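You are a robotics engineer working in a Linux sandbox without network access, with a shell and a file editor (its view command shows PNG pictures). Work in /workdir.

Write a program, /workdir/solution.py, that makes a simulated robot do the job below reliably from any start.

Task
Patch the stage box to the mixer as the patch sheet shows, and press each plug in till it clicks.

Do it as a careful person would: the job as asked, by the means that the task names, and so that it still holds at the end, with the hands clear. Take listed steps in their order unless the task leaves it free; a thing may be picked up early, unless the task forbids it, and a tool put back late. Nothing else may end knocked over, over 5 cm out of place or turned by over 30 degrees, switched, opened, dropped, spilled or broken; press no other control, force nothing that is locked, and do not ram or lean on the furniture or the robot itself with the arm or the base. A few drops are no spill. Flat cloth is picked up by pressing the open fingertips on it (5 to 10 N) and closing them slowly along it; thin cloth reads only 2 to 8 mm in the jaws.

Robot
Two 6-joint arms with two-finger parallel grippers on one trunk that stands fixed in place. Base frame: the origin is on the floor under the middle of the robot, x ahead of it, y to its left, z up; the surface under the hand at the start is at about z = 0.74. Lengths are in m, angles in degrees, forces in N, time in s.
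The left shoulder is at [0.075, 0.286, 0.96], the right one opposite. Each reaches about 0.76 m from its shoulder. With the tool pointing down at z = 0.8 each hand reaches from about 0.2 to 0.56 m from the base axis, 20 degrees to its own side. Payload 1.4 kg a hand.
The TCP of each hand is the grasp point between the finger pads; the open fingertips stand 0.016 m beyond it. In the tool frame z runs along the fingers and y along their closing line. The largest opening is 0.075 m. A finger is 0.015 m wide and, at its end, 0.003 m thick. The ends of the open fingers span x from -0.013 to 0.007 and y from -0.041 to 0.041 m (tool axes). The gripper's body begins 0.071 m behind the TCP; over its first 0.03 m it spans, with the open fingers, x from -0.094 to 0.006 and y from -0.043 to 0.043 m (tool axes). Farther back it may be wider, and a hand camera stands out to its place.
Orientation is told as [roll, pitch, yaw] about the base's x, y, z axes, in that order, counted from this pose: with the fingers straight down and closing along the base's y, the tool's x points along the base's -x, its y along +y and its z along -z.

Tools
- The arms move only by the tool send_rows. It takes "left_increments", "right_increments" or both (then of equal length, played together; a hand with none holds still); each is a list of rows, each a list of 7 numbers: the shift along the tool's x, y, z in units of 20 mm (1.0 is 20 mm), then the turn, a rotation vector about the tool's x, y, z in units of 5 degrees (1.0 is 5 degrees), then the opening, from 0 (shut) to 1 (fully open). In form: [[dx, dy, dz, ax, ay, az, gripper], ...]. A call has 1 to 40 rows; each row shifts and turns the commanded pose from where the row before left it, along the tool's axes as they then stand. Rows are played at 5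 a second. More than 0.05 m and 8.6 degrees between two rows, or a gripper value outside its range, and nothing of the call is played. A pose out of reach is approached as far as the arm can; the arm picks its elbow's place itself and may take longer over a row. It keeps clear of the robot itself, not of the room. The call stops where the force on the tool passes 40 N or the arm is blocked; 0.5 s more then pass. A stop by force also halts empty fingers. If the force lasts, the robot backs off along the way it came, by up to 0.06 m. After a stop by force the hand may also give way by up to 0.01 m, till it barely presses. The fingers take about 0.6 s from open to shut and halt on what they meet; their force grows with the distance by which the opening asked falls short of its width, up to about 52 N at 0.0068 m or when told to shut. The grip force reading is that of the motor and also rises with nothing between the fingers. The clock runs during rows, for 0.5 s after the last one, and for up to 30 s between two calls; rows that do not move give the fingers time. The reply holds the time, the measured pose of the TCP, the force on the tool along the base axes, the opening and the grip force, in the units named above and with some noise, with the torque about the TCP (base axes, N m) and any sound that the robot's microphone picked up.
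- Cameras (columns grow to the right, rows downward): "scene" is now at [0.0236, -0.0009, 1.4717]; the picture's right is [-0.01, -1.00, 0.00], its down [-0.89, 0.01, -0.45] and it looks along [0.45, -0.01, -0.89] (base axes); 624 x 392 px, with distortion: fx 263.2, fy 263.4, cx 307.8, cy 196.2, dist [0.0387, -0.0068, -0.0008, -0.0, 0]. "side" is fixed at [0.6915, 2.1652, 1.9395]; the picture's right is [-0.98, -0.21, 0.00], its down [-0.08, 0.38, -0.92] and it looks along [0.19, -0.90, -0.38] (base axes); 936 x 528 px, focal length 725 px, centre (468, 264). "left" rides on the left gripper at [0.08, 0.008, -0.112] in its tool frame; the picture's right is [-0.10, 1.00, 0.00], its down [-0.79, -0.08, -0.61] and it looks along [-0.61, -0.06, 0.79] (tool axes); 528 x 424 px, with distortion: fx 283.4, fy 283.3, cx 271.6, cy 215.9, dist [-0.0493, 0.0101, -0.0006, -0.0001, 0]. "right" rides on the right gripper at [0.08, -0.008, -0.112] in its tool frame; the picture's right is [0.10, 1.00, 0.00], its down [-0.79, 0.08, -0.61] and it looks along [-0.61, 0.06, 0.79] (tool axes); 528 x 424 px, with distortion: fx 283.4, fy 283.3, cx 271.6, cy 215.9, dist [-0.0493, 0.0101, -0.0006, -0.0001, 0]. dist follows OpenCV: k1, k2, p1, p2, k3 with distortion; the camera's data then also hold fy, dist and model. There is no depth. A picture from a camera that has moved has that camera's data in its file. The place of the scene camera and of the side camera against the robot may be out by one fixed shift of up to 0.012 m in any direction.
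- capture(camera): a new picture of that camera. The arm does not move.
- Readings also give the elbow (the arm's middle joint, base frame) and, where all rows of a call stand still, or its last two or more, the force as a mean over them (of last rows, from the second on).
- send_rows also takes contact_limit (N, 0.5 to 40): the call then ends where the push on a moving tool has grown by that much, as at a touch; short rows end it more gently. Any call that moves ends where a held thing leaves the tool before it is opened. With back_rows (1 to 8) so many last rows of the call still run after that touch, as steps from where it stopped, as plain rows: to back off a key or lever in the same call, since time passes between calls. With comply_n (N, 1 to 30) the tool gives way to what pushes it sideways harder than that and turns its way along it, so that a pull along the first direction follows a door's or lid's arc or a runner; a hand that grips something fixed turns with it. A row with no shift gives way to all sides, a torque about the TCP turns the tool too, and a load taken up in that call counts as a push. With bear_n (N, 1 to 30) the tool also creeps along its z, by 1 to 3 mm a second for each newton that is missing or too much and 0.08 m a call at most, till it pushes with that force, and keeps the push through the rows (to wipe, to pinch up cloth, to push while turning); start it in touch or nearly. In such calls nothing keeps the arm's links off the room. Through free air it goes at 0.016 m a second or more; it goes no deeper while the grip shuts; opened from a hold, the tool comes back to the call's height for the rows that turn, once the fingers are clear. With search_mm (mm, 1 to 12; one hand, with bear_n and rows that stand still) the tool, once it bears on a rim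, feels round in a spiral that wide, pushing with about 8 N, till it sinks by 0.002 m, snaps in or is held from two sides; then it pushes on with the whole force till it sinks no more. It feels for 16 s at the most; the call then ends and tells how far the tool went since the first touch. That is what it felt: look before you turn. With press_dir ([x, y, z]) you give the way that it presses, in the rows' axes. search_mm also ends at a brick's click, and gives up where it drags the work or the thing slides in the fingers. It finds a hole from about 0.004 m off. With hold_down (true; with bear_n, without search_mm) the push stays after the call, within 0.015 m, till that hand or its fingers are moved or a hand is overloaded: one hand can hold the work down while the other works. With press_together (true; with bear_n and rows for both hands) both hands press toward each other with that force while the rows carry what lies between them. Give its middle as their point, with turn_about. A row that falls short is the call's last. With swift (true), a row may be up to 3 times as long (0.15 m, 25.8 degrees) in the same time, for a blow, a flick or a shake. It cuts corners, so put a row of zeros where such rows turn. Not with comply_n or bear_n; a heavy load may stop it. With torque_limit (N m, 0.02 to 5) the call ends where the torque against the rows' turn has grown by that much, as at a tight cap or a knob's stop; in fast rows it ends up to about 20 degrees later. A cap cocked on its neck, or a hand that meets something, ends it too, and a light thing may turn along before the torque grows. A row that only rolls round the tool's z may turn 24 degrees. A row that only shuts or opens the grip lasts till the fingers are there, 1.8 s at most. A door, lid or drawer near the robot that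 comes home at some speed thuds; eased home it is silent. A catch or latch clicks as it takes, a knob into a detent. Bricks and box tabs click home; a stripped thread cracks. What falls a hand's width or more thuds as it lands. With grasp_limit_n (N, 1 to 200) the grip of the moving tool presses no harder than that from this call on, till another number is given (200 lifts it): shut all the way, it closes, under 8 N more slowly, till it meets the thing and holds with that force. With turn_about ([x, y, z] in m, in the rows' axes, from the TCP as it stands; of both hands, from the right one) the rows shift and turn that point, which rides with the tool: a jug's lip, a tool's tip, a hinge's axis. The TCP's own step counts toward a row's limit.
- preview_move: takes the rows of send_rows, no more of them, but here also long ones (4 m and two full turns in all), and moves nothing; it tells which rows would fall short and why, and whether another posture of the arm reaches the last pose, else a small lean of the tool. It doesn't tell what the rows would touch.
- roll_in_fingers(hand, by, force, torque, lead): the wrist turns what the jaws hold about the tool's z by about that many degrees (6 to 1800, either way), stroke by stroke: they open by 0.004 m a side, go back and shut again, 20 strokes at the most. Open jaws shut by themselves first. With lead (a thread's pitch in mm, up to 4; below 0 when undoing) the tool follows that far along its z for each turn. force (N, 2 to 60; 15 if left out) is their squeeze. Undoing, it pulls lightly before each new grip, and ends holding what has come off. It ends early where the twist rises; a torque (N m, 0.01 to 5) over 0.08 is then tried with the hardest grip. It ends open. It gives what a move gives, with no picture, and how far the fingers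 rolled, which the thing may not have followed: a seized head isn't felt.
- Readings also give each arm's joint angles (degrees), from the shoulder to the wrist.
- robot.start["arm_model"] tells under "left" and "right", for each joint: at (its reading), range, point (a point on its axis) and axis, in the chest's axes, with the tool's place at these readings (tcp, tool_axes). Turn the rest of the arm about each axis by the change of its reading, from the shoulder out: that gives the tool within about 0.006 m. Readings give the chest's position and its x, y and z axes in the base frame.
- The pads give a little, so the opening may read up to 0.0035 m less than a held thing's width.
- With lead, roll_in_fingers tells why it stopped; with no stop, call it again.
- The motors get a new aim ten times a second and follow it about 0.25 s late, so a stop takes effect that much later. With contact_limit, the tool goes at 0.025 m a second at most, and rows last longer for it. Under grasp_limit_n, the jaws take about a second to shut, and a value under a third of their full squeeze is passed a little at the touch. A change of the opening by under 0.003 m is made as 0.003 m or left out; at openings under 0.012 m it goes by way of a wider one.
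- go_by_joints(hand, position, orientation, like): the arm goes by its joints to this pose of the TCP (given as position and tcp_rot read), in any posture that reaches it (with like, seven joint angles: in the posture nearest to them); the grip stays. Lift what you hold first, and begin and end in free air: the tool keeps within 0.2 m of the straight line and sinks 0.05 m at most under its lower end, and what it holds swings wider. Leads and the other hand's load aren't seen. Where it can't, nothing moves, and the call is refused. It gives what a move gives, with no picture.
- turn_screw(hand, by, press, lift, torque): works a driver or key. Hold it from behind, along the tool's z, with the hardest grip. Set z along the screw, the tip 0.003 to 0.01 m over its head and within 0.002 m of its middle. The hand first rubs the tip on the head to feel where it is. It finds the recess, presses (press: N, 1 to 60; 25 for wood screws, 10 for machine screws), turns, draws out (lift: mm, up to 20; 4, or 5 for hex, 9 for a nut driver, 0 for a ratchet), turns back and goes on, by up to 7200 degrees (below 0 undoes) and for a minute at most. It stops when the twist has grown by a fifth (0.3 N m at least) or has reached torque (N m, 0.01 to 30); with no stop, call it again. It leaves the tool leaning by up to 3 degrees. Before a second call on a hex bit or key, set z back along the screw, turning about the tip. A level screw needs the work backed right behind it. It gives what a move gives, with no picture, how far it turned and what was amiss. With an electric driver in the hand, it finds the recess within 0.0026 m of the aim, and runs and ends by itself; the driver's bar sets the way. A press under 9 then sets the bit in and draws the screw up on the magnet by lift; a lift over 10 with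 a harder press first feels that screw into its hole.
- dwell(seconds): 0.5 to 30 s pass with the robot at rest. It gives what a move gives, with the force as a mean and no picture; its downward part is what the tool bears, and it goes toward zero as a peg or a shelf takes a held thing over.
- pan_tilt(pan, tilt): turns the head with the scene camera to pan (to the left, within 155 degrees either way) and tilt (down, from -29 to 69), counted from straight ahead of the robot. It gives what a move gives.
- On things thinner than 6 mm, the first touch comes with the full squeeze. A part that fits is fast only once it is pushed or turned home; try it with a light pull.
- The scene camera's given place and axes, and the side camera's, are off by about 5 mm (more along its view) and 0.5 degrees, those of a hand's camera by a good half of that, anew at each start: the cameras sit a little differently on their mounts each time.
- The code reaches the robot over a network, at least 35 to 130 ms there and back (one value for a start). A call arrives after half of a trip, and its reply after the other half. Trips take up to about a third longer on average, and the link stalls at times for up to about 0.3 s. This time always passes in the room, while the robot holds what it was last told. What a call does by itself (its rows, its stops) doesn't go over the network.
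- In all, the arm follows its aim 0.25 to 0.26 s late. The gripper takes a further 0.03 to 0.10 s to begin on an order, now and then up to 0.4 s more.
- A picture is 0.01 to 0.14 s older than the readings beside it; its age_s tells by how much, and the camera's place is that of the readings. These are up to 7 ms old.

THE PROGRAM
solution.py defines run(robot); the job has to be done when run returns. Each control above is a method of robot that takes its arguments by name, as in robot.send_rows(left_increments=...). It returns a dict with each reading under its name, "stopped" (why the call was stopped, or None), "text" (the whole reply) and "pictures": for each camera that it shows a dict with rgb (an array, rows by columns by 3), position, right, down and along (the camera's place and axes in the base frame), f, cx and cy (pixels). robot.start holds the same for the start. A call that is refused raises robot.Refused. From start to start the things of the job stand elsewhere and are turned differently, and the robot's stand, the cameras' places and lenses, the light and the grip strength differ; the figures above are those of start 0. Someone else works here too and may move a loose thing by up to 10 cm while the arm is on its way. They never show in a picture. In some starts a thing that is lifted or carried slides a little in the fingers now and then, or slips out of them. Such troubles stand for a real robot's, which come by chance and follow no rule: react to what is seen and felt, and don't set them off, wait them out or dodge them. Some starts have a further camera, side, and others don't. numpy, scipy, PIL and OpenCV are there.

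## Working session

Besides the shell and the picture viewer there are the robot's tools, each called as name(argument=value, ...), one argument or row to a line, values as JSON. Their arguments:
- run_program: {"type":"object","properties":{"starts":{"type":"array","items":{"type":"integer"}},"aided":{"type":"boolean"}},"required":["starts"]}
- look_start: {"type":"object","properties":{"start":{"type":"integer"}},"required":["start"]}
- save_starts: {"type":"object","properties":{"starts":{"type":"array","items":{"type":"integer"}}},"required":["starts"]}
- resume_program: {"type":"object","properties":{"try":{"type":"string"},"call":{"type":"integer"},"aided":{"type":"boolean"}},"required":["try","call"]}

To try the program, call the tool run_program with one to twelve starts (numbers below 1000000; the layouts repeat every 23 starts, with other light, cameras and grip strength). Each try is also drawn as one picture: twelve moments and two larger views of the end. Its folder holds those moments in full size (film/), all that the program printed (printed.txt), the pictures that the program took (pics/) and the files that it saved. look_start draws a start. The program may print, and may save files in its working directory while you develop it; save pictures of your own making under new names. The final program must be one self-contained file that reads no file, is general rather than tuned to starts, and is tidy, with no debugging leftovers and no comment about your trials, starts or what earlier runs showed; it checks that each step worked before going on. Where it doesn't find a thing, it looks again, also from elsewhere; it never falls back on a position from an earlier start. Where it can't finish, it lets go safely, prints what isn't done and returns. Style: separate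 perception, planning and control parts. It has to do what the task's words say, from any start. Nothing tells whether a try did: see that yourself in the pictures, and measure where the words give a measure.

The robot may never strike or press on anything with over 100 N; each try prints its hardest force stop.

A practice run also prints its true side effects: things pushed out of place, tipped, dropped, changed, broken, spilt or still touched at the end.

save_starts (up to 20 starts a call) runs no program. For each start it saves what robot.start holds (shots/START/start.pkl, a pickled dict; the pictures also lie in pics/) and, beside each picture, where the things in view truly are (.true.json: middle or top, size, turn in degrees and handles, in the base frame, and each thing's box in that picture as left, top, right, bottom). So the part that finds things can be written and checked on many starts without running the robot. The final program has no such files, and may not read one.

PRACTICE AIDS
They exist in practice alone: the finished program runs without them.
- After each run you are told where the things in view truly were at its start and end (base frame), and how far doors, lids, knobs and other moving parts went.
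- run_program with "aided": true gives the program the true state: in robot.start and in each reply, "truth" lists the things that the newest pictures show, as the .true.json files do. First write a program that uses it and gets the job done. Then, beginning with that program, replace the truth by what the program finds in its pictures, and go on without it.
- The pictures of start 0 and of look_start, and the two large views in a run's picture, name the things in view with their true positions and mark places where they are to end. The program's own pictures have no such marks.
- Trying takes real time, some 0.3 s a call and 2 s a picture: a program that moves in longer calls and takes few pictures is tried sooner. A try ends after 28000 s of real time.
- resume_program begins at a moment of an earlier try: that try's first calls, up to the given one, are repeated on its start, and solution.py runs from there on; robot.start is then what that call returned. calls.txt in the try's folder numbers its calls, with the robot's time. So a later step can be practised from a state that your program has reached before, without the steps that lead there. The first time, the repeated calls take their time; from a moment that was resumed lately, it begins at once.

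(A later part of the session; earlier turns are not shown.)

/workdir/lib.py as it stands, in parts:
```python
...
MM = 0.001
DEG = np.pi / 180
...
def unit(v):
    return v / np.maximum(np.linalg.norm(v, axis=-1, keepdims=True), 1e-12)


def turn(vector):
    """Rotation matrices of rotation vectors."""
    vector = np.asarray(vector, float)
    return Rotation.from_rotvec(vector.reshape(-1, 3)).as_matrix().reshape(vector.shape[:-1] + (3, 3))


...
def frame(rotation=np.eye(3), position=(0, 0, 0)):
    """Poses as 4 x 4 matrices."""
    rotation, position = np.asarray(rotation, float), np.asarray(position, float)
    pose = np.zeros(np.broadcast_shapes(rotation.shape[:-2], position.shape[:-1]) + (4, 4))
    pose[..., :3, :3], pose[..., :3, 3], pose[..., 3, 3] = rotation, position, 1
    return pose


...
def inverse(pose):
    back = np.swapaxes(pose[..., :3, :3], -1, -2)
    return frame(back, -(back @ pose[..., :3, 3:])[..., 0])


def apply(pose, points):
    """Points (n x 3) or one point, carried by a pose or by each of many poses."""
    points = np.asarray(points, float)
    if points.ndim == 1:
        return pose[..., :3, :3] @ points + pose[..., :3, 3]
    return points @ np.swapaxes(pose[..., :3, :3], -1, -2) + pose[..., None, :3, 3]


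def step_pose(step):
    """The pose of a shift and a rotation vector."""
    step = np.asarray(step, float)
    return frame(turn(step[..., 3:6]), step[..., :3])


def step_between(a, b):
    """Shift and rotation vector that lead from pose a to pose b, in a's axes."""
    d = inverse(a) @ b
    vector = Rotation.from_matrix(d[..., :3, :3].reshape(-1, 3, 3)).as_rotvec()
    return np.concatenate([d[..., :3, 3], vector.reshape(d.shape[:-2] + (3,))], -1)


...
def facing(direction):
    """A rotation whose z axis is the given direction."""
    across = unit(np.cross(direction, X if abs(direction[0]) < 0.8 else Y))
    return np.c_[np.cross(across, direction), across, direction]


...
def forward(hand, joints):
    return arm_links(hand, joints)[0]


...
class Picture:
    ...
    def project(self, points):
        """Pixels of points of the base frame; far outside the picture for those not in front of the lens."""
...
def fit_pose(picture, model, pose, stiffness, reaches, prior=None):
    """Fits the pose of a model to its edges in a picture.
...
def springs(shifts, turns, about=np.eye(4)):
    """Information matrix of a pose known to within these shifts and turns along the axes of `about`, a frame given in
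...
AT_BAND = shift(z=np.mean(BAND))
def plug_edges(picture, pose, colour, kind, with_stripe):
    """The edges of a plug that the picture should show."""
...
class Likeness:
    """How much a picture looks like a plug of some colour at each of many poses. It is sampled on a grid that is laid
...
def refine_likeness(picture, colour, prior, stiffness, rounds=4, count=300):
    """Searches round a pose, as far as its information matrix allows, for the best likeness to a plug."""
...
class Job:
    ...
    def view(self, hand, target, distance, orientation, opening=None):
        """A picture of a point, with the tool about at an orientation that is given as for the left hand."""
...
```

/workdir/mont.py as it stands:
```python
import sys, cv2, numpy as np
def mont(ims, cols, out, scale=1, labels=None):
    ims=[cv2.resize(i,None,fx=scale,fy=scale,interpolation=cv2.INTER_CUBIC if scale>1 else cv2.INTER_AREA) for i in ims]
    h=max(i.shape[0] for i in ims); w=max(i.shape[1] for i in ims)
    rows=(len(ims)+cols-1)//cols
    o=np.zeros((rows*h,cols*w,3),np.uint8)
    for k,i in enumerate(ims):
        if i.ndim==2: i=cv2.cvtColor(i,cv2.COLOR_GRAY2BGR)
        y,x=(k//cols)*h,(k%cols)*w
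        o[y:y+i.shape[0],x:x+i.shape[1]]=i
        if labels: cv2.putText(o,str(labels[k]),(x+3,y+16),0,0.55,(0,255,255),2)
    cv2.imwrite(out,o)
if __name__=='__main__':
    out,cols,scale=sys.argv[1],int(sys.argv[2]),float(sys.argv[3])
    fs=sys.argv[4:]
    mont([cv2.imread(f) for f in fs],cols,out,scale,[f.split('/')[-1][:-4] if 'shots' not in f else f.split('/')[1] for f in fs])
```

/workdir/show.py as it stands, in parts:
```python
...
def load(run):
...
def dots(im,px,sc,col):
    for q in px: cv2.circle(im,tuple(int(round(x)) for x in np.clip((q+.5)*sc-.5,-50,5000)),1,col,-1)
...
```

```bash
cd /workdir; head -28 runs/012_start0/printed.txt | cut -c1-200; cat > t21.py <<'EOF'
from lib import *
import pickle
np.set_printoptions(precision=2,suppress=True,linewidth=200)
L=pickle.load(open('runs/012_start0/stiff.pkl','rb'))
dq=np.array([l[2]-l[1] for l in L]);tau=np.array([l[4] for l in L])
for j in range(6):
    a,b=np.polyfit(tau[:,j],dq[:,j]/DEG,1);print(j,'deg/Nm %.2f off %.2f'%(a,b),'K %.0f'%(1/(a*DEG)),'res %.2f'%(dq[:,j]/DEG-a*tau[:,j]-b).std(),'range',tau[:,j].min().round(2),tau[:,j].max().round(2))
EOF
python3 t21.py
```

```text
settle [-0.4  0.1 -0.2  0.  -0.  -0. ]
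left [0, 0, -5] moved [ 0.2 -0.9  1.1] seen [ 1.8 -0.6 -0.2] 0.76 F [0.2 0.3 1.1] dq [-0.1 -0.7 -0.   0.  -0.2 -0.2] tau [-1.3 -5.  -2.6 -0.4  1.  -0.4]
left [0, 0, -10] moved [ 0.6 -1.5  0.9] seen [ 2.2 -1.4 -0.1] 0.75 F [-0.1  1.6  1.6] dq [-0.1 -1.2 -0.2  0.5 -0.1 -0.1] tau [-4.2 -4.9  0.9  2.7  2.6 -1.2]
left [0, 0, -15] moved [ 3.4 -5.4  0.2] seen [ 5.  -5.4 -0.3] 0.71 F [-0.7  1.   3.5] dq [-0.  -1.4 -0.5 -0.3  0.5 -0.1] tau [  0.5 -14.8  -6.    0.3   2.5  -1.1]
left [0, 0, -20] moved [  6.6 -10.8  -0.1] seen [  8.6 -10.9  -0.4] 0.69 F [-0.2 -0.3  4.7] dq [-0.  -1.6 -0.6 -1.7  0.8  0. ] tau [  2.2 -23.4 -15.   -4.3   2.7  -0.1]
left [-4, 0, -20] moved [  6.1 -10.4  -0.1] seen [ 9.8 -9.1 -0.4] 0.71 F [ 0.1 -0.9  3.7] dq [-0.2 -1.3 -0.9 -2.   1.4 -0. ] tau [  2.5 -19.1 -13.8  -4.6   1.8   0.1]
left [-8, 0, -20] moved [  3.6 -10.5  -0. ] seen [ 6.9 -9.6 -0.5] 0.70 F [ 1.9 -3.1  3.1] dq [-0.2 -1.1 -1.  -2.2  1.9 -0.1] tau [  1.5 -19.1 -20.   -8.8   1.2   0.2]
left [-8, 4, -20] moved [ 2.8 -7.3 -0.3] seen [ 5.7 -6.8 -0.6] 0.70 F [ 1.  -1.9  2.8] dq [-0.1 -1.1 -0.9 -2.4  2.   0.2] tau [  1.3 -16.8 -15.6  -6.8   1.7   0.8]
left [-8, -4, -20] moved [  1.8 -12.1  -0.2] seen [  5.3 -11.1  -0.5] 0.70 F [-1.2  2.1  3. ] dq [-0.2 -1.6 -0.2 -2.2  1.8 -0. ] tau [ -0.9 -11.6  -1.5   2.2   3.5  -1. ]
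left [-12, 0, -28] moved [  1.7 -16.9  -0.6] seen [  5.5 -15.8  -0.7] 0.68 F [ 0.5 -2.4  5.1] dq [-0.  -1.6 -1.3 -3.   2.3  0.2] tau [  5.  -28.5 -23.4  -9.2   2.    0.9]
left [0, 0, -10] moved [ 6.7 -5.5  0.4] seen [ 7.4 -6.1 -0.5] 0.69 F [-0.8  0.2  1.5] dq [ 0.1 -0.6  0.1 -2.4  1.9  0.1] tau [ 2.6 -6.9 -3.2 -0.5  0.8  0.1]
left [0, 0, 0] moved [2.3 1.6 1.1] seen [ 3.   1.4 -0.4] 0.72 F [-1.1 -0.5  0.4] dq [ 0.1  0.1  0.4 -1.   1.8  0.2] tau [ 5.9 -1.7 -0.9 -0.  -0.5 -0.1]
left [0, 0, 10] moved [-0.7  3.2  5.3] seen [-0.3  3.3  3.4] 0.75 F [ 0.3  0.4 -1. ] dq [ 0.1  0.6  0.4 -0.4  1.   0.2] tau [-2.4  5.2  3.8  1.2  0.8 -0.5]
settle [-2.7 -0.6 -2.9  0.2 -0.2 -0.2]
left [0, 0, -5] moved [ 0.8 -1.5  2.9] seen [ 1.9 -1.3  3.4] 0.98 F [ 0.3 -0.3  1. ] dq [-0.1 -0.4 -0.5  0.4 -0.3 -0.1] tau [-0.5 -5.4 -3.7 -1.1 -0.1  0.2]
left [0, 0, -10] moved [ 0.6 -1.5 -1.2] seen [ 1.9 -1.3 -0.5] 0.97 F [ 0.3 -0.7  3.2] dq [-0.  -0.5 -0.5  0.5 -0.3 -0.1] tau [  1.1 -16.5 -10.4  -2.1  -0.5   0. ]
left [0, 0, -15] moved [ 0.6 -1.4 -1.4] seen [ 1.8 -1.2 -0.5] 0.98 F [ 2.1 -3.4  4.3] dq [-0.1 -1.  -0.7  1.  -0.3 -0.1] tau [  1.3 -26.  -22.2  -9.8  -0.4   0.9]
left [0, 0, -20] moved [ 0.7 -1.2 -1.8] seen [ 1.8 -1.2 -0.5] 0.97 F [ 1.1 -1.6  6.1] dq [-0.1 -1.6 -0.5  1.3 -0.3 -0.1] tau [ -0.  -33.3 -22.6  -6.6   0.5   0.5]
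left [-4, 0, -20] moved [-0.4 -1.8 -1.4] seen [ 1.7 -1.1 -0.5] 0.96 F [ 1.4 -1.2  6.5] dq [-0.3 -1.4 -1.   1.2 -0.3 -0.4] tau [ -2.  -34.2 -22.5  -5.5   0.4  -0.1]
left [-8, 0, -20] moved [-0.7 -2.4 -1.3] seen [ 1.5 -1.1 -0.4] 0.96 F [ 3.  -2.3  5.5] dq [-0.5 -1.3 -1.2  0.7  0.  -0.5] tau [ -5.5 -31.6 -24.9  -9.5   1.7  -0.1]
left [-8, 4, -20] moved [-0.8 -2.1 -1.3] seen [ 1.4 -0.9 -0.4] 0.97 F [ 1.5 -2.   4.6] dq [-0.2 -1.2 -1.3  0.1  0.1 -0.3] tau [ -0.  -25.7 -19.5  -6.8  -0.    0.2]
left [-8, -4, -20] moved [-0.9 -2.7 -1.5] seen [ 1.5 -1.2 -0.5] 0.97 F [-1.1  4.   3.6] dq [-0.5 -1.8 -0.2  0.5  0.4 -0.7] tau [ -7.1 -12.2   1.5   8.6   2.4  -1.6]
left [-12, 0, -28] moved [-1.7 -2.4 -1.5] seen [ 1.2 -1.  -0.4] 0.97 F [1.3 0.  7.1] dq [-0.6 -2.3 -1.1  0.8  0.5 -0.7] tau [ -5.1 -36.8 -22.6  -4.7   2.1  -0.6]
left [0, 0, -10] moved [ 1.4 -1.  -1.2] seen [ 1.5 -1.5 -0.5] 0.97 F [-2.4  3.5 -0.8] dq [ 0.1 -0.6 -0.4  0.4  0.5 -0.1] tau [-0.8  9.9 14.1 10.3  0.2 -0.6]
left [0, 0, 0] moved [ 1.5 -1.   4.6] seen [ 1.5 -1.6  4.9] 0.98 F [-0.2  2.5  0.3] dq [ 0.1 -0.  -0.5  0.1  0.5 -0.1] tau [-6.9  1.   4.7  4.7  3.1 -1. ]
left [0, 0, 10] moved [-0.1  1.3  7.7] seen [-0.4  1.1  7.9] 0.98 F [ 0.   1.1 -0.6] dq [ 0.1  0.5  0.  -0.1  0.6 -0.1] tau [-3.4  4.   4.   2.2  1.6 -0.5]
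settle [-0.7  0.3  0.2  0.1 -0.1  0. ]
right [0, 0, -5] moved [3.3 2.2 2. ] seen [4.2 2.3 1.9] 0.83 F [0.2 0.4 0.1] dq [ 0.2 -0.4 -0.4  0.4  0.2  0.2] tau [ 0.9 -1.  -1.9 -1.1 -0.5  0.2]
0 deg/Nm 0.34 off -0.00 K 170 res 0.19 range -0.71 0.59
1 deg/Nm 0.53 off -0.26 K 109 res 0.46 range -3.73 0.99
2 deg/Nm 0.40 off -0.17 K 145 res 0.31 range -2.49 1.41
3 deg/Nm 0.43 off -0.24 K 134 res 1.14 range -0.98 1.03
4 deg/Nm 1.86 off 0.40 K 31 res 0.69 range -0.24 0.35
5 deg/Nm 1.53 off -0.03 K 38 res 0.23 range -0.16 0.09
```

```bash
cd /workdir; cat > t21.py <<'EOF'
from lib import *
import pickle
np.set_printoptions(precision=2,suppress=True,linewidth=200)
def jac(h,q):
    T=forward(h,q+1e-6*np.eye(7,6,-1));st=step_between(T[0],T[1:])/1e-6;R=T[0,:3,:3]
    return np.r_[R@st[:,:3].T,R@st[:,3:].T]
L=pickle.load(open('runs/008_start0/log.pkl','rb'))
for tag in ('sweep','rand','hold'):
    l=[x for x in L if x[1]==tag]
    dq=np.array([x[3]-x[2] for x in l])/DEG;tau=np.array([jac(x[0],x[3]).T@np.r_[x[4],x[5]] for x in l])
    print(tag,tau.std(0),dq.std(0),[round(np.corrcoef(dq[:,j],tau[:,j])[0,1],2) for j in range(6)])
    print(np.array([x[4] for x in l]).std(0),np.array([x[5] for x in l]).std(0))
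L=pickle.load(open('runs/012_start0/stiff.pkl','rb'))
for l in L: print(l[0],l[3],(l[2]-l[1])/DEG,l[4], l[2]/DEG)
EOF
python3 t21.py; python3 -c "
import pickle;d=pickle.load(open('/workdir/shots/0/start.pkl','rb'));print(d['arm_model']['left'])"
```

```text
sweep [0.38 0.59 1.2  0.71 0.15 0.08] [0.17 0.32 0.23 0.3  0.28 0.21] [np.float64(0.23), np.float64(0.36), np.float64(0.37), np.float64(-0.11), np.float64(-0.25), np.float64(0.42)]
[2.72 1.52 1.64] [0.05 0.06 0.05]
rand [0.31 0.58 1.44 0.91 0.11 0.08] [0.26 0.35 0.36 0.32 0.28 0.24] [np.float64(0.17), np.float64(0.24), np.float64(0.21), np.float64(0.12), np.float64(-0.01), np.float64(0.14)]
[3.62 1.41 1.71] [0.05 0.08 0.06]
hold [0.19 0.24 0.4  0.3  0.09 0.05] [0.24 0.37 0.3  0.32 0.19 0.23] [np.float64(-0.18), np.float64(0.47), np.float64(0.14), np.float64(0.15), np.float64(0.24), np.float64(0.26)]
[1.28 0.74 0.67] [0.03 0.02 0.03]
left [ 0.2   0.3   1.1   0.    0.02 -0.04] [-0.12 -0.72 -0.    0.   -0.2  -0.2 ] [-0.13 -0.5  -0.26 -0.04  0.1  -0.04] [ 64.91  44.51  86.87  21.52 131.65  52.76]
left [-0.1   1.6   1.6   0.07  0.04  0.  ] [-0.1  -1.22 -0.21  0.47 -0.08 -0.14] [-0.42 -0.49  0.09  0.27  0.26 -0.12] [ 64.94  44.56  86.95  21.17 131.77  52.82]
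left [-0.7   1.    3.5   0.06  0.04 -0.04] [-0.01 -1.37 -0.47 -0.31  0.52 -0.06] [ 0.05 -1.48 -0.6   0.03  0.25 -0.11] [ 65.03  44.96  86.95  19.56 132.38  52.9 ]
left [-0.2  -0.3   4.7   0.01  0.02 -0.04] [-0.   -1.62 -0.56 -1.71  0.78  0.  ] [ 0.22 -2.34 -1.5  -0.43  0.27 -0.01] [ 65.03  45.28  87.1   17.35 132.63  52.97]
left [ 0.1  -0.9   3.7   0.03  0.03 -0.03] [-0.19 -1.3  -0.86 -1.97  1.44 -0.02] [ 0.25 -1.91 -1.38 -0.46  0.18  0.01] [ 65.3   45.34  87.25  17.27 133.5   53.49]
left [ 1.9  -3.1   3.1   0.11  0.04 -0.06] [-0.21 -1.15 -0.96 -2.18  1.88 -0.07] [ 0.15 -1.91 -2.   -0.88  0.12  0.02] [ 65.73  45.23  87.58  17.25 134.13  53.99]
left [ 1.   -1.9   2.8   0.01 -0.04  0.  ] [-0.07 -1.12 -0.87 -2.36  1.99  0.16] [ 0.13 -1.68 -1.56 -0.68  0.17  0.08] [ 65.66  44.53  89.07  16.24 134.15  53.97]
left [-1.2   2.1   3.    0.01 -0.05  0.  ] [-0.16 -1.6  -0.2  -2.2   1.79 -0.01] [-0.09 -1.16 -0.15  0.22  0.35 -0.1 ] [ 65.98  45.51  86.93  18.08 134.12  54.29]
left [ 0.5  -2.4   5.1   0.02  0.01 -0.02] [-0.04 -1.62 -1.32 -2.98  2.25  0.22] [ 0.5  -2.85 -2.34 -0.92  0.2   0.09] [ 66.36  45.45  87.99  15.38 134.7   54.84]
left [-0.8   0.2   1.5  -0.01 -0.04  0.02] [ 0.06 -0.65  0.15 -2.39  1.91  0.12] [ 0.26 -0.69 -0.32 -0.05  0.08  0.01] [ 65.1   45.12  87.31  18.3  133.76  53.09]
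left [-1.1  -0.5   0.4   0.06 -0.07  0.02] [ 0.13  0.06  0.44 -1.    1.8   0.24] [ 0.59 -0.17 -0.09 -0.   -0.05 -0.01] [ 65.16  44.76  87.    21.37 133.65  53.21]
left [ 0.3   0.4  -1.    0.04 -0.08  0.  ] [ 0.13  0.59  0.4  -0.38  1.05  0.2 ] [-0.24  0.52  0.38  0.12  0.08 -0.05] [ 65.17  44.27  86.27  23.7  132.9   53.17]
left [ 0.3  -0.3   1.    0.    0.04  0.01] [-0.06 -0.4  -0.51  0.36 -0.29 -0.15] [-0.05 -0.54 -0.37 -0.11 -0.01  0.02] [55.29 57.32 55.31 50.87 99.41 25.99]
left [ 0.3  -0.7   3.2   0.03  0.07 -0.02] [-0.04 -0.51 -0.51  0.48 -0.28 -0.13] [ 0.11 -1.65 -1.04 -0.21 -0.05  0.  ] [55.3  57.5  55.91 50.09 99.41 26.  ]
left [ 2.1  -3.4   4.3   0.08  0.1   0.01] [-0.06 -1.   -0.68  1.01 -0.31 -0.07] [ 0.13 -2.6  -2.22 -0.98 -0.04  0.09] [55.29 57.32 56.32 49.75 99.39 26.06]
left [ 1.1  -1.6   6.1   0.01  0.    0.02] [-0.08 -1.63 -0.53  1.27 -0.32 -0.12] [-0.   -3.33 -2.26 -0.66  0.05  0.05] [55.27 57.01 57.   49.14 99.38 26.01]
left [ 1.4  -1.2   6.5   0.03  0.12 -0.03] [-0.29 -1.42 -0.99  1.17 -0.33 -0.38] [-0.2  -3.42 -2.25 -0.55  0.04 -0.01] [55.42 56.56 57.8  48.5  99.47 26.11]
left [ 3.   -2.3   5.5   0.06  0.11 -0.03] [-0.46 -1.3  -1.21  0.74  0.01 -0.53] [-0.55 -3.16 -2.49 -0.95  0.17 -0.01] [55.62 56.04 58.81 47.56 99.92 26.33]
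left [ 1.5  -2.    4.6   0.05  0.09 -0.03] [-0.21 -1.23 -1.28  0.13  0.11 -0.29] [-0.   -2.57 -1.95 -0.68 -0.    0.02] [55.62 55.15 60.57 46.03 99.94 26.31]
left [-1.1   4.    3.6   0.01  0.04 -0.03] [-0.54 -1.83 -0.17  0.51  0.37 -0.65] [-0.71 -1.22  0.15  0.86  0.24 -0.16] [ 55.79  56.52  57.93  48.29 100.34  26.45]
left [ 1.3   0.    7.1  -0.03  0.01 -0.04] [-0.57 -2.29 -1.06  0.81  0.52 -0.66] [-0.51 -3.68 -2.26 -0.47  0.21 -0.06] [ 55.9   55.03  60.87  45.8  100.52  26.56]
left [-2.4   3.5  -0.8  -0.01 -0.02  0.03] [ 0.12 -0.56 -0.43  0.4   0.54 -0.07] [-0.08  0.99  1.41  1.03  0.02 -0.06] [ 55.46  57.45  55.99  50.02 100.24  26.06]
left [-0.2   2.5   0.3   0.01 -0.1   0.01] [ 0.11 -0.01 -0.5   0.13  0.51 -0.14] [-0.69  0.1   0.47  0.47  0.31 -0.1 ] [ 55.46  57.45  54.67  51.56 100.21  25.99]
left [ 0.    1.1  -0.6   0.02 -0.06  0.01] [ 0.14  0.52  0.02 -0.06  0.63 -0.08] [-0.34  0.4   0.4   0.22  0.16 -0.05] [ 55.49  57.52  53.75  53.25 100.33  26.05]
right [ 0.2   0.4   0.1   0.02 -0.01  0.  ] [ 0.22 -0.37 -0.35  0.36  0.23  0.24] [ 0.09 -0.1  -0.19 -0.11 -0.05  0.02] [ 27.85   8.52 143.    -9.66  93.06   6.56]
right [-1.6   0.9   3.2  -0.04  0.06  0.  ] [ 0.21 -0.89 -0.47  0.7   0.26  0.21] [ 0.53 -0.82 -0.43 -0.08 -0.24  0.06] [ 27.84   9.07 143.27 -10.78  93.09   6.53]
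right [-2.5  -1.7   6.9  -0.13  0.09 -0.01] [ 0.28 -1.75 -0.58  1.06  0.33  0.28] [-0.14 -1.67 -0.59 -0.03  0.15 -0.07] [ 27.9    9.31 143.52 -11.88  93.16   6.6 ]
right [-5.2  -2.3  11.9  -0.17  0.13 -0.04] [ 0.22 -2.5  -0.59  1.01  0.25  0.24] [ 0.08 -2.88 -0.88 -0.03  0.08 -0.03] [ 27.84   9.69 143.84 -13.39  93.08   6.55]
right [-3.5  -2.1  11.6  -0.12  0.13  0.01] [ 0.19 -1.96 -1.12  0.62  0.42  0.09] [-0.08 -3.04 -1.47 -0.38  0.12 -0.06] [ 28.2    9.61 144.15 -13.98  93.5    6.72]
right [-1.1  -1.8   9.5  -0.14  0.19  0.  ] [ 0.14 -1.59 -1.02 -0.71  0.78  0.02] [-0.38 -2.61 -1.73 -0.57  0.25 -0.08] [ 28.56   9.36 145.06 -15.5   94.1    6.97]
right [-4.3  -2.5  10.3  -0.05  0.01 -0.08] [-0.09 -1.89 -0.55 -0.91  1.3  -0.26] [-0.16 -2.62 -0.88 -0.21  0.2   0.  ] [ 29.08   9.4  145.07 -15.54  95.08   7.29]
right [-2.5  -0.3   9.3  -0.17  0.12 -0.07] [ 0.37 -1.46 -1.04 -1.15  0.67  0.12] [ 0.23 -2.52 -1.52 -0.5   0.01  0.02] [ 28.03   9.17 145.49 -16.09  93.52   6.46]
right [-4.7  -3.4  14.6  -0.2   0.15 -0.02] [-0.16 -2.97 -1.17 -0.42  0.51 -0.5 ] [-0.31 -3.73 -1.6  -0.47  0.31 -0.12] [ 28.68   9.32 146.23 -17.83  94.09   6.78]
right [-1.7  -0.3   1.9  -0.07 -0.1  -0.04] [ 0.2  -0.7   0.14 -1.21  0.21  0.02] [ 0.14 -0.44  0.07  0.07  0.03 -0.02] [ 27.82   9.26 143.88 -12.69  93.04   6.34]
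right [-0.1   1.2  -1.1  -0.04 -0.04 -0.01] [ 0.3   0.53  0.26 -0.34  0.24  0.05] [ 0.37  0.27  0.1   0.   -0.14  0.03] [ 27.92   8.38 143.2   -8.91  93.07   6.37]
right [-0.4   0.8  -1.3  -0.02 -0.07 -0.01] [ 0.15  0.3   0.43 -0.61 -0.05 -0.01] [ 0.29  0.36  0.32  0.09 -0.11  0.02] [ 27.77   6.16 142.46  -6.29  92.78   6.31]
{'at': [43.01, 14.66, 0.0, 88.36, 76.6, 89.52, 42.87], 'range': [[-148.0, 173.0], [-88.0, 118.0], [0.0, 0.0], [2.0, 175.0], [-88.0, 88.0], [2.0, 178.0], [-118.0, 118.0]], 'point': [[0.06, 0.3, -0.0409], [0.0746, 0.2863, 0.0], [0.0746, 0.2863, 0.0], [0.1235, 0.2408, 0.2554], [0.3079, 0.0687, 0.2587], [0.3372, 0.0415, 0.1849], [0.3083, 0.068, 0.1494]], 'axis': [[0.0, 0.0, -1.0], [0.6821, 0.7313, 0.0], [0.0, 0.0, 0.0], [0.6821, 0.7313, 0.0], [0.6821, 0.7313, 0.0], [0.7312, -0.6821, 0.0067], [0.0009, 0.0107, 0.9999]], 'slides': [False, False, False, False, False, False, False], 'tcp': [0.2641, 0.0667, 0.0184], 'tool_axes': [[-1.0, 0.0024, 0.0008], [0.0024, 0.9999, -0.0107], [-0.0009, -0.0107, -0.9999]]}
```

```bash
cd /workdir; cat > t22.py <<'EOF'
from show import *
L,pic,d=load(11);ims=[]
for n in (19,20,22,23,26,28):
    p=pic(n);f=[f for f in L['fits'] if f[1]==n and f[0]=='plug'][0];p.pose=f[2]
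    c=p.project(apply(f[5],8*MM*Z)).astype(int);sc=6;r=50
    im=cv2.resize(((p.rgb[...,::-1]/255.)**0.6*255).astype(np.uint8),None,fx=sc,fy=sc,interpolation=cv2.INTER_CUBIC)
    dots(im,p.project(apply(f[5],plug_edges(p,f[5],f[3],f[4],f[6])[:,:3])),sc,(255,0,255))
    ims.append(im[max(c[1]-r,0)*sc:(c[1]+r)*sc,(c[0]-r)*sc:(c[0]+r)*sc]);print(n,apply(inverse(f[5]),p.pose[:3,3]))
mont(ims,3,'v/a.png')
EOF
python3 t22.py
```

```text
19 [-0.11792194  0.01052288 -0.02792548]
20 [-0.07841182  0.12864564 -0.07315566]
22 [-0.07052086  0.10879675 -0.03150336]
23 [-0.06929792  0.11191955 -0.03082937]
26 [-0.12099404  0.05300911  0.06300108]
28 [-0.12073447  0.05165074  0.06328589]
```

View /workdir/v/a.png

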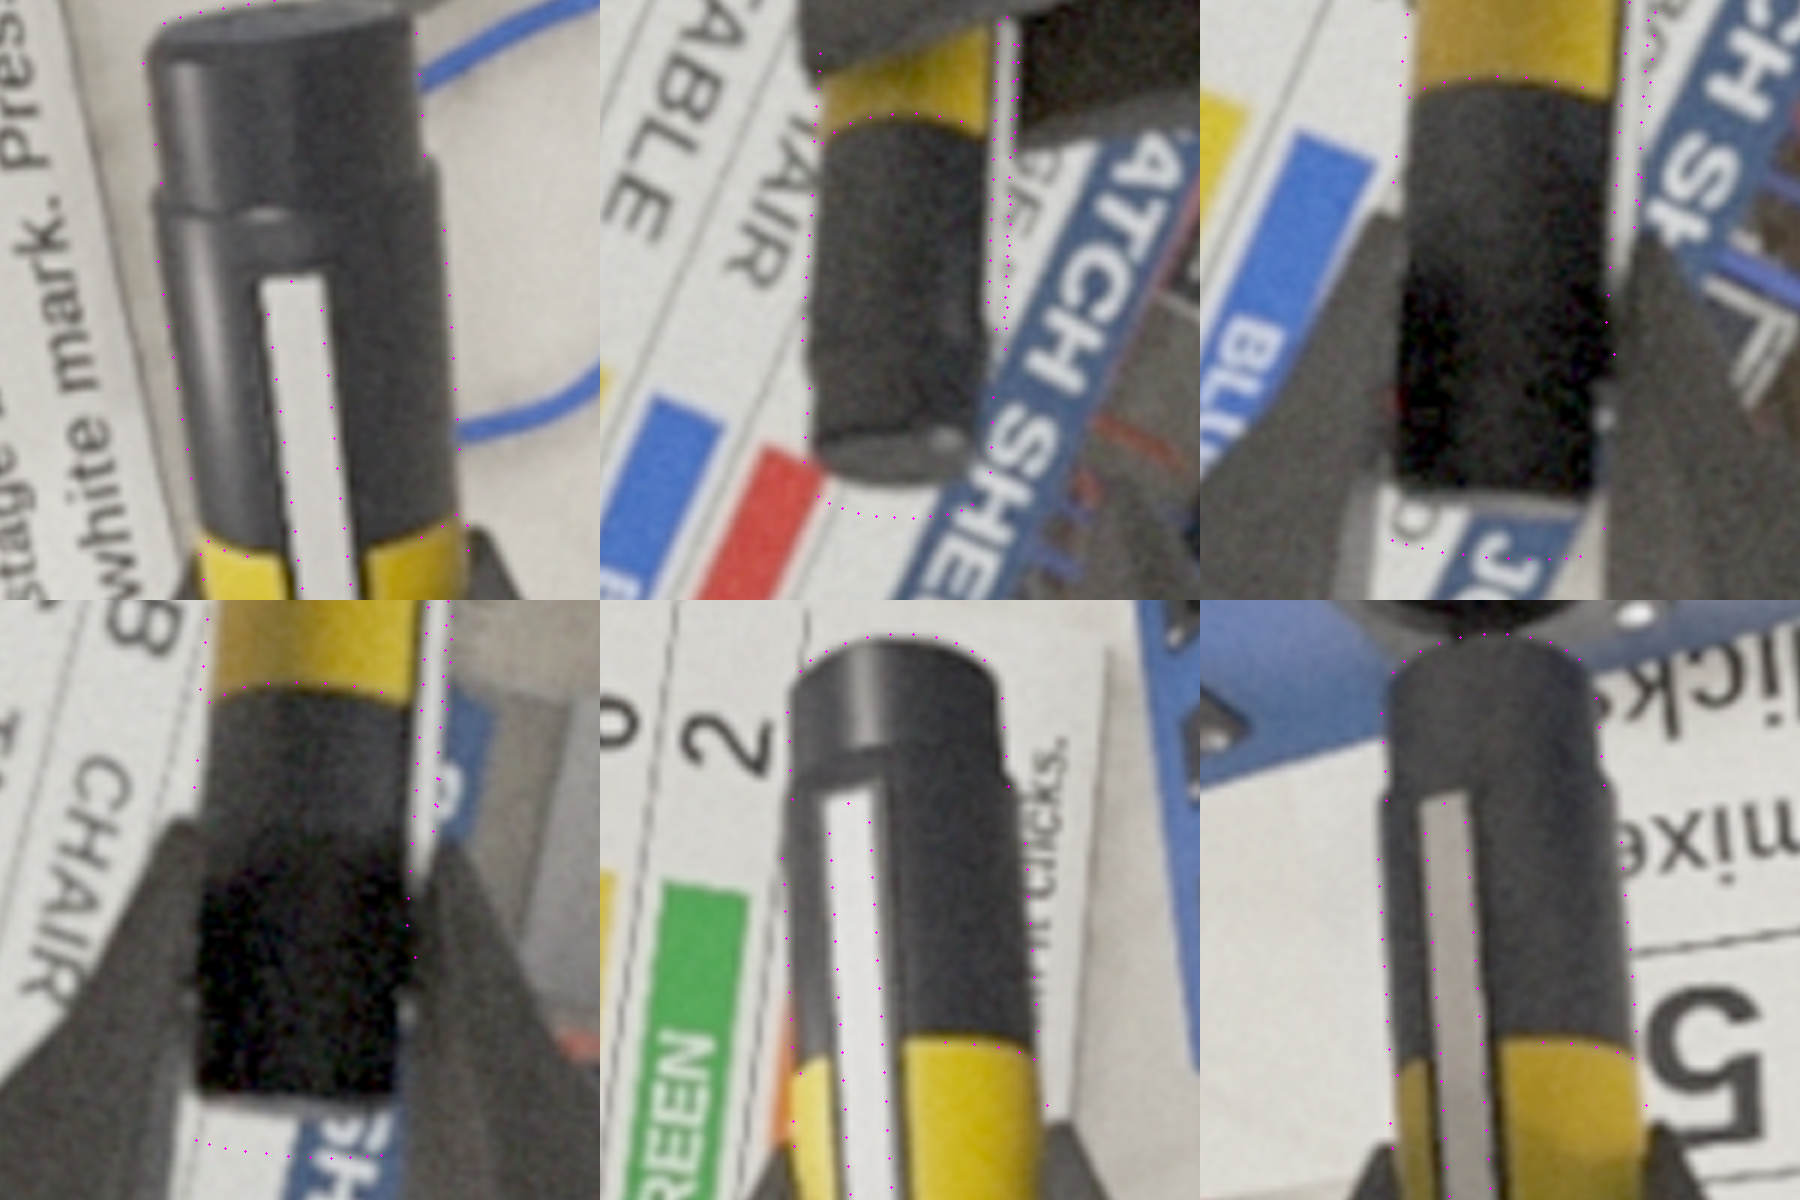

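```bash
cd /workdir; cat > t23.py <<'EOF'
from show import *
np.set_printoptions(precision=1,suppress=True,linewidth=200)
SC=np.r_[[1000]*3,[1/DEG]*3]
L,pic,d=load(sys.argv[1])
for n in map(int,sys.argv[2:]):
    p=pic(n);f=[f for f in L['fits'] if f[1]==n and f[0]=='plug'][0];p.pose=f[2];colour,kind,prior,stiff=f[3],f[4],f[7],f[8]
    starts=refine_likeness(p,colour,prior,stiff);starts=np.concatenate([starts[[0,2,6]],prior[None]]);lk=Likeness(p,starts,colour)
    print(n,lk.stripe.round(2),lk.score)
    for st in (0,1):
        for k,s in enumerate(starts):
            if st and lk.stripe[k]>.25: s=lk.rolled[k]
            r=fit_pose(p,lambda pose:plug_edges(p,pose,colour,kind,st),s,stiff,(6,4,3,2,2),prior);e=step_between(prior,r.pose)
            print('  ',st,k,step_between(prior,s)*SC,'->',e*SC,'share %.2f n %.0f merit %.0f prior %.1f'%(r.share,r.count,r.merit,e@stiff@e))
EOF
python3 t23.py 11 20 24 27 28 29
```

```text
20 [0.6 0.6 0.6 0. ] [3.5 3.5 3.5 0.9]
   0 0 [-4.6 -7.8 -4.1  0.6  2.   0. ] -> [ -2.2  -6.4  -0.8   1.9   2.4 -13.6] share 0.54 n 24 merit 12 prior 5.4
   0 1 [-4.9 -6.4 -5.1  1.   1.5 -0. ] -> [-4.4 -5.3 -1.8  0.2  7.9  1.7] share 0.50 n 23 merit 9 prior 9.0
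   0 2 [-6.3 -3.9 -6.6  0.8  2.1 -0. ] -> [-7.1  2.6 -7.1  3.   4.4 -2.7] share 0.53 n 26 merit 12 prior 7.8
   0 3 [0. 0. 0. 0. 0. 0.] -> [-0.8 -6.1 -0.8  1.1 -1.3 12.6] share 0.58 n 25 merit 14 prior 4.0
   1 0 [ -4.6  -7.8  -4.1   0.2   2.1 -25.8] -> [-6.1  1.8 -6.7  2.2  1.4 -6.7] share 0.75 n 60 merit 48 prior 5.6
   1 1 [ -4.9  -6.4  -5.1   0.7   1.7 -25.4] -> [-6.2  2.1 -6.9  2.2  1.4 -7. ] share 0.74 n 59 merit 47 prior 5.9
   1 2 [ -6.3  -3.9  -6.6   0.3   2.2 -25.8] -> [-6.9  3.4 -7.8  2.7  1.8 -8.4] share 0.73 n 59 merit 45 prior 7.8
   1 3 [0. 0. 0. 0. 0. 0.] -> [-1.5 -0.5 -3.  -0.8  0.2 -0.2] share 0.30 n 23 merit -9 prior 0.8
24 [0.6 0.6 0.6 0.5] [3.9 3.9 3.9 1.1]
   0 0 [ 2.6  2.1  5.3 -1.4  1.8 -0. ] -> [ 5.7  0.3  6.7 -3.7 -1.7 -1.8] share 0.88 n 47 merit 43 prior 6.4
   0 1 [ 1.2  2.6  5.8 -1.2  2.2 -0. ] -> [ 5.6  0.4  6.7 -3.6 -1.5  0.9] share 0.89 n 47 merit 43 prior 6.3
   0 2 [ 2.7  1.8  4.7 -1.6  2.4 -0. ] -> [ 5.7  0.4  6.6 -3.6 -1.5  0.1] share 0.89 n 47 merit 43 prior 6.3
   0 3 [0. 0. 0. 0. 0. 0.] -> [ 1.2 -2.3 -0.  -4.9 -1.5  4.8] share 0.21 n 11 merit -14 prior 3.0
   1 0 [ 2.6  2.1  5.3 -1.3  1.8  8.2] -> [ 6.   0.1  6.6 -4.1 -1.5  5.5] share 0.83 n 67 merit 59 prior 7.0
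   1 1 [ 1.2  2.6  5.8 -1.   2.2  8.2] -> [ 5.9  0.1  6.6 -4.1 -1.5  5.5] share 0.88 n 70 merit 64 prior 7.0
   1 2 [ 2.7  1.8  4.7 -1.4  2.5  8.3] -> [ 5.9  0.1  6.7 -4.2 -1.5  5.5] share 0.88 n 71 merit 66 prior 7.0
   1 3 [  0.   0.   0.  -0.   0. -15.] -> [ -4.3  -0.    0.2  -3.2   1.4 -10.8] share 0.41 n 29 merit 4 prior 2.9
27 [0.6 0.6 0.6 0.6] [3.3 3.3 3.3 3.3]
   0 0 [-0.1 -0.  -0.6 -0.5 -0.8 -0. ] -> [-0.5 -0.2  0.4 -0.7 -0.4 -2. ] share 0.80 n 39 merit 33 prior 0.3
   0 1 [-0.4  0.1 -0.4 -0.5 -0.8  0. ] -> [-0.5 -0.2  0.4 -0.7 -0.3 -3.6] share 0.81 n 39 merit 34 prior 0.3
   0 2 [-0.3  0.1 -0.9 -0.2 -0.3  0. ] -> [ 0.2 -0.5  0.  -0.4  0.3 -2.9] share 0.83 n 41 merit 36 prior 0.2
   0 3 [0. 0. 0. 0. 0. 0.] -> [ 0.3 -0.5  0.  -0.4  0.3  1.5] share 0.82 n 40 merit 35 prior 0.1
   1 0 [-0.1 -0.  -0.6 -0.6 -0.8  1.1] -> [-0.7 -0.1  0.4 -0.8 -0.5 -0.3] share 0.81 n 64 merit 55 prior 0.4
   1 1 [-0.4  0.1 -0.4 -0.5 -0.8  1.1] -> [-0.7 -0.1  0.4 -0.8 -0.5 -0.3] share 0.81 n 64 merit 55 prior 0.4
   1 2 [-0.3  0.1 -0.9 -0.2 -0.3  1.1] -> [-1.5  0.2  0.   0.2  1.7 -0.4] share 0.86 n 68 merit 61 prior 0.1
   1 3 [ 0.  0.  0. -0.  0.  1.] -> [-0.7 -0.1  0.4 -0.8 -0.5 -0.3] share 0.81 n 64 merit 55 prior 0.3
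28 [0.6 0.6 0.6 0.6] [3.3 3.3 3.3 3.3]
   0 0 [-0.4 -0.5 -0.9 -0.7  0.6 -0. ] -> [ 1.1 -0.5  0.2 -0.7 -1.5  2.2] share 0.80 n 40 merit 34 prior 0.1
   0 1 [-1.  -0.2 -0.7 -0.3  1.6 -0. ] -> [ 1.2 -0.5  0.1 -0.6 -1.4 -2.2] share 0.83 n 41 merit 36 prior 0.1
   0 2 [-0.8 -0.3 -0.9 -0.3  1.4 -0. ] -> [ 1.1 -0.5  0.2 -0.6 -1.5 -2.4] share 0.81 n 40 merit 35 prior 0.1
   0 3 [0. 0. 0. 0. 0. 0.] -> [ 1.2 -0.5  0.1 -0.6 -1.4  2.1] share 0.82 n 40 merit 35 prior 0.1
   1 0 [-0.4 -0.5 -0.9 -0.7  0.7  1.7] -> [ 0.9 -0.4  0.3 -0.7 -1.8  0. ] share 0.85 n 67 merit 60 prior 0.1
   1 1 [-1.  -0.2 -0.7 -0.3  1.6  1.7] -> [ 0.9 -0.4  0.3 -0.8 -1.8  0. ] share 0.85 n 67 merit 60 prior 0.1
   1 2 [-0.8 -0.3 -0.9 -0.3  1.4  1.6] -> [ 0.9 -0.4  0.3 -0.8 -1.8  0. ] share 0.86 n 68 merit 61 prior 0.1
   1 3 [ 0.   0.   0.  -0.   0.   1.5] -> [ 0.9 -0.4  0.3 -0.7 -1.8  0. ] share 0.86 n 68 merit 61 prior 0.1
29 [0.6 0.6 0.6 0.6] [3.3 3.3 3.3 3.3]
   0 0 [-0.6  0.8 -0.1  0.7 -0.1 -0. ] -> [ 0.2 -0.  -0.2  0.3  0.6 -3.3] share 0.69 n 35 merit 25 prior 0.2
   0 1 [-0.8  1.  -0.2  0.9  0.   0. ] -> [ 0.5 -0.2 -0.1  0.2  0.3  3.2] share 0.70 n 34 merit 25 prior 0.2
   0 2 [-0.7  0.9 -0.2  0.9  0.  -0. ] -> [ 0.3 -0.1 -0.1  0.2  0.4 -3. ] share 0.70 n 35 merit 26 prior 0.2
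   0 3 [0. 0. 0. 0. 0. 0.] -> [ 0.5 -0.2 -0.1  0.1  0.2 -3.3] share 0.70 n 34 merit 25 prior 0.2
   1 0 [-0.6  0.8 -0.1  0.7 -0.1  1.4] -> [-1.   0.5 -0.2  0.8  1.8  0.1] share 0.80 n 63 merit 53 prior 0.1
   1 1 [-0.8  1.  -0.2  0.9  0.   1.4] -> [-1.   0.5 -0.2  0.8  1.8  0.1] share 0.80 n 63 merit 53 prior 0.1
   1 2 [-0.7  0.9 -0.2  0.9  0.   1.4] -> [-1.   0.5 -0.2  0.8  1.8  0.1] share 0.80 n 63 merit 53 prior 0.1
   1 3 [ 0.   0.   0.  -0.  -0.   1.5] -> [-1.   0.5 -0.2  0.8  1.8  0.1] share 0.80 n 63 merit 53 prior 0.1
```

```bash
cd /workdir; cat > t24.py <<'EOF'
from show import *
np.set_printoptions(precision=1,suppress=True,linewidth=200)
SC=np.r_[[1000]*3,[1/DEG]*3]
L,pic,d=load(sys.argv[1]);ims=[]
for n in map(int,sys.argv[2:]):
    p=pic(n);f=[f for f in L['fits'] if f[1]==n and f[0]=='plug'][0];p.pose=f[2];colour,kind,prior,stiff=f[3],f[4],f[7],f[8]
    rng=np.random.default_rng(0);res=[];view=frame(f[5][:3,:3].T@facing(unit(apply(f[5],AT_BAND[:3,3])-p.pose[:3,3])),AT_BAND[:3,3])
    for k in range(60):
        s=f[5]@view@step_pose(rng.normal(0,1,6)*[.0005,.0005,.007,.1,.1,.01])@inverse(view)@frame(turn(Z*rng.normal(0,.12)))
        r=fit_pose(p,lambda pose:plug_edges(p,pose,colour,kind,1),s,springs(.02,.3),(6,4,3,2,2),prior);res.append(r)
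    res.sort(key=lambda r:-r.merit)
    for r in res[:4]: print(n,step_between(prior,r.pose)*SC,'share %.2f n %.0f merit %.0f'%(r.share,r.count,r.merit),apply(inverse(r.pose),p.pose[:3,3])*1000)
    r=res[0];c=p.project(apply(r.pose,20*MM*Z)).astype(int);sc=5;R=75
    im=cv2.resize(((p.rgb[...,::-1]/255.)**0.6*255).astype(np.uint8),None,fx=sc,fy=sc,interpolation=cv2.INTER_CUBIC)
    dots(im,p.project(apply(r.pose,plug_edges(p,r.pose,colour,kind,1)[:,:3])),sc,(255,0,255))
    ims.append(im[max(c[1]-R,0)*sc:(c[1]+R)*sc,(c[0]-50)*sc:(c[0]+50)*sc])
mont(ims,4,'v/a.png')
EOF
python3 t24.py 11 20 21 22 23
```

```text
20 [-2.2 -5.8 -1.2  0.3  0.   2.9] share 0.81 n 62 merit 54 [-60.9 150.1 -72.6]
20 [-2.2 -5.8 -1.2  0.2 -0.   2.7] share 0.80 n 62 merit 53 [-61.3 150.1 -72.3]
20 [-2.2 -5.8 -1.2  0.2 -0.   2.7] share 0.80 n 62 merit 53 [-61.3 150.1 -72.2]
20 [-2.2 -5.7 -1.2  0.2 -0.   2.7] share 0.80 n 62 merit 53 [-61.3 150.1 -72.3]
21 [ 2.6 -3.8  4.  -0.1  0.5  6.1] share 0.77 n 61 merit 50 [-67.8 128.8 -52.3]
21 [ 2.6 -3.8  4.  -1.   0.   5.4] share 0.77 n 61 merit 50 [-69.7 128.7 -49.8]
21 [ 2.6 -3.8  4.  -1.1 -0.1  5.4] share 0.76 n 60 merit 49 [-69.7 129.  -49.4]
21 [ 2.7 -4.   4.1 -1.4 -0.2  5.4] share 0.76 n 60 merit 49 [-69.9 129.4 -48.7]
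22 [  7.4 -10.3   6.2  -4.5  -2.5  10.9] share 0.78 n 53 merit 44 [-58.4 129.2 -25.2]
22 [ 5.  -6.7  4.  -2.6 -1.8  6.7] share 0.75 n 55 merit 44 [-65.2 119.9 -28.1]
22 [ 4.6 -6.2  3.7 -2.4 -1.8  6.2] share 0.74 n 54 merit 43 [-65.9 118.6 -28.4]
22 [ 5.  -6.8  4.  -2.7 -1.9  6.8] share 0.74 n 54 merit 43 [-65.1 120.  -28. ]
23 [ 5.4 -8.4  4.8 -4.1 -1.6  8.6] share 0.85 n 59 merit 53 [-58.2 129.6 -25.5]
23 [ 5.4 -8.4  4.8 -4.1 -1.7  8.5] share 0.85 n 58 merit 52 [-58.5 129.4 -25.5]
23 [ 5.4 -8.4  4.8 -4.2 -1.7  8.6] share 0.85 n 58 merit 52 [-58.4 129.5 -25.3]
23 [ 5.4 -8.4  4.8 -4.1 -1.6  8.6] share 0.85 n 58 merit 52 [-58.4 129.5 -25.5]
```

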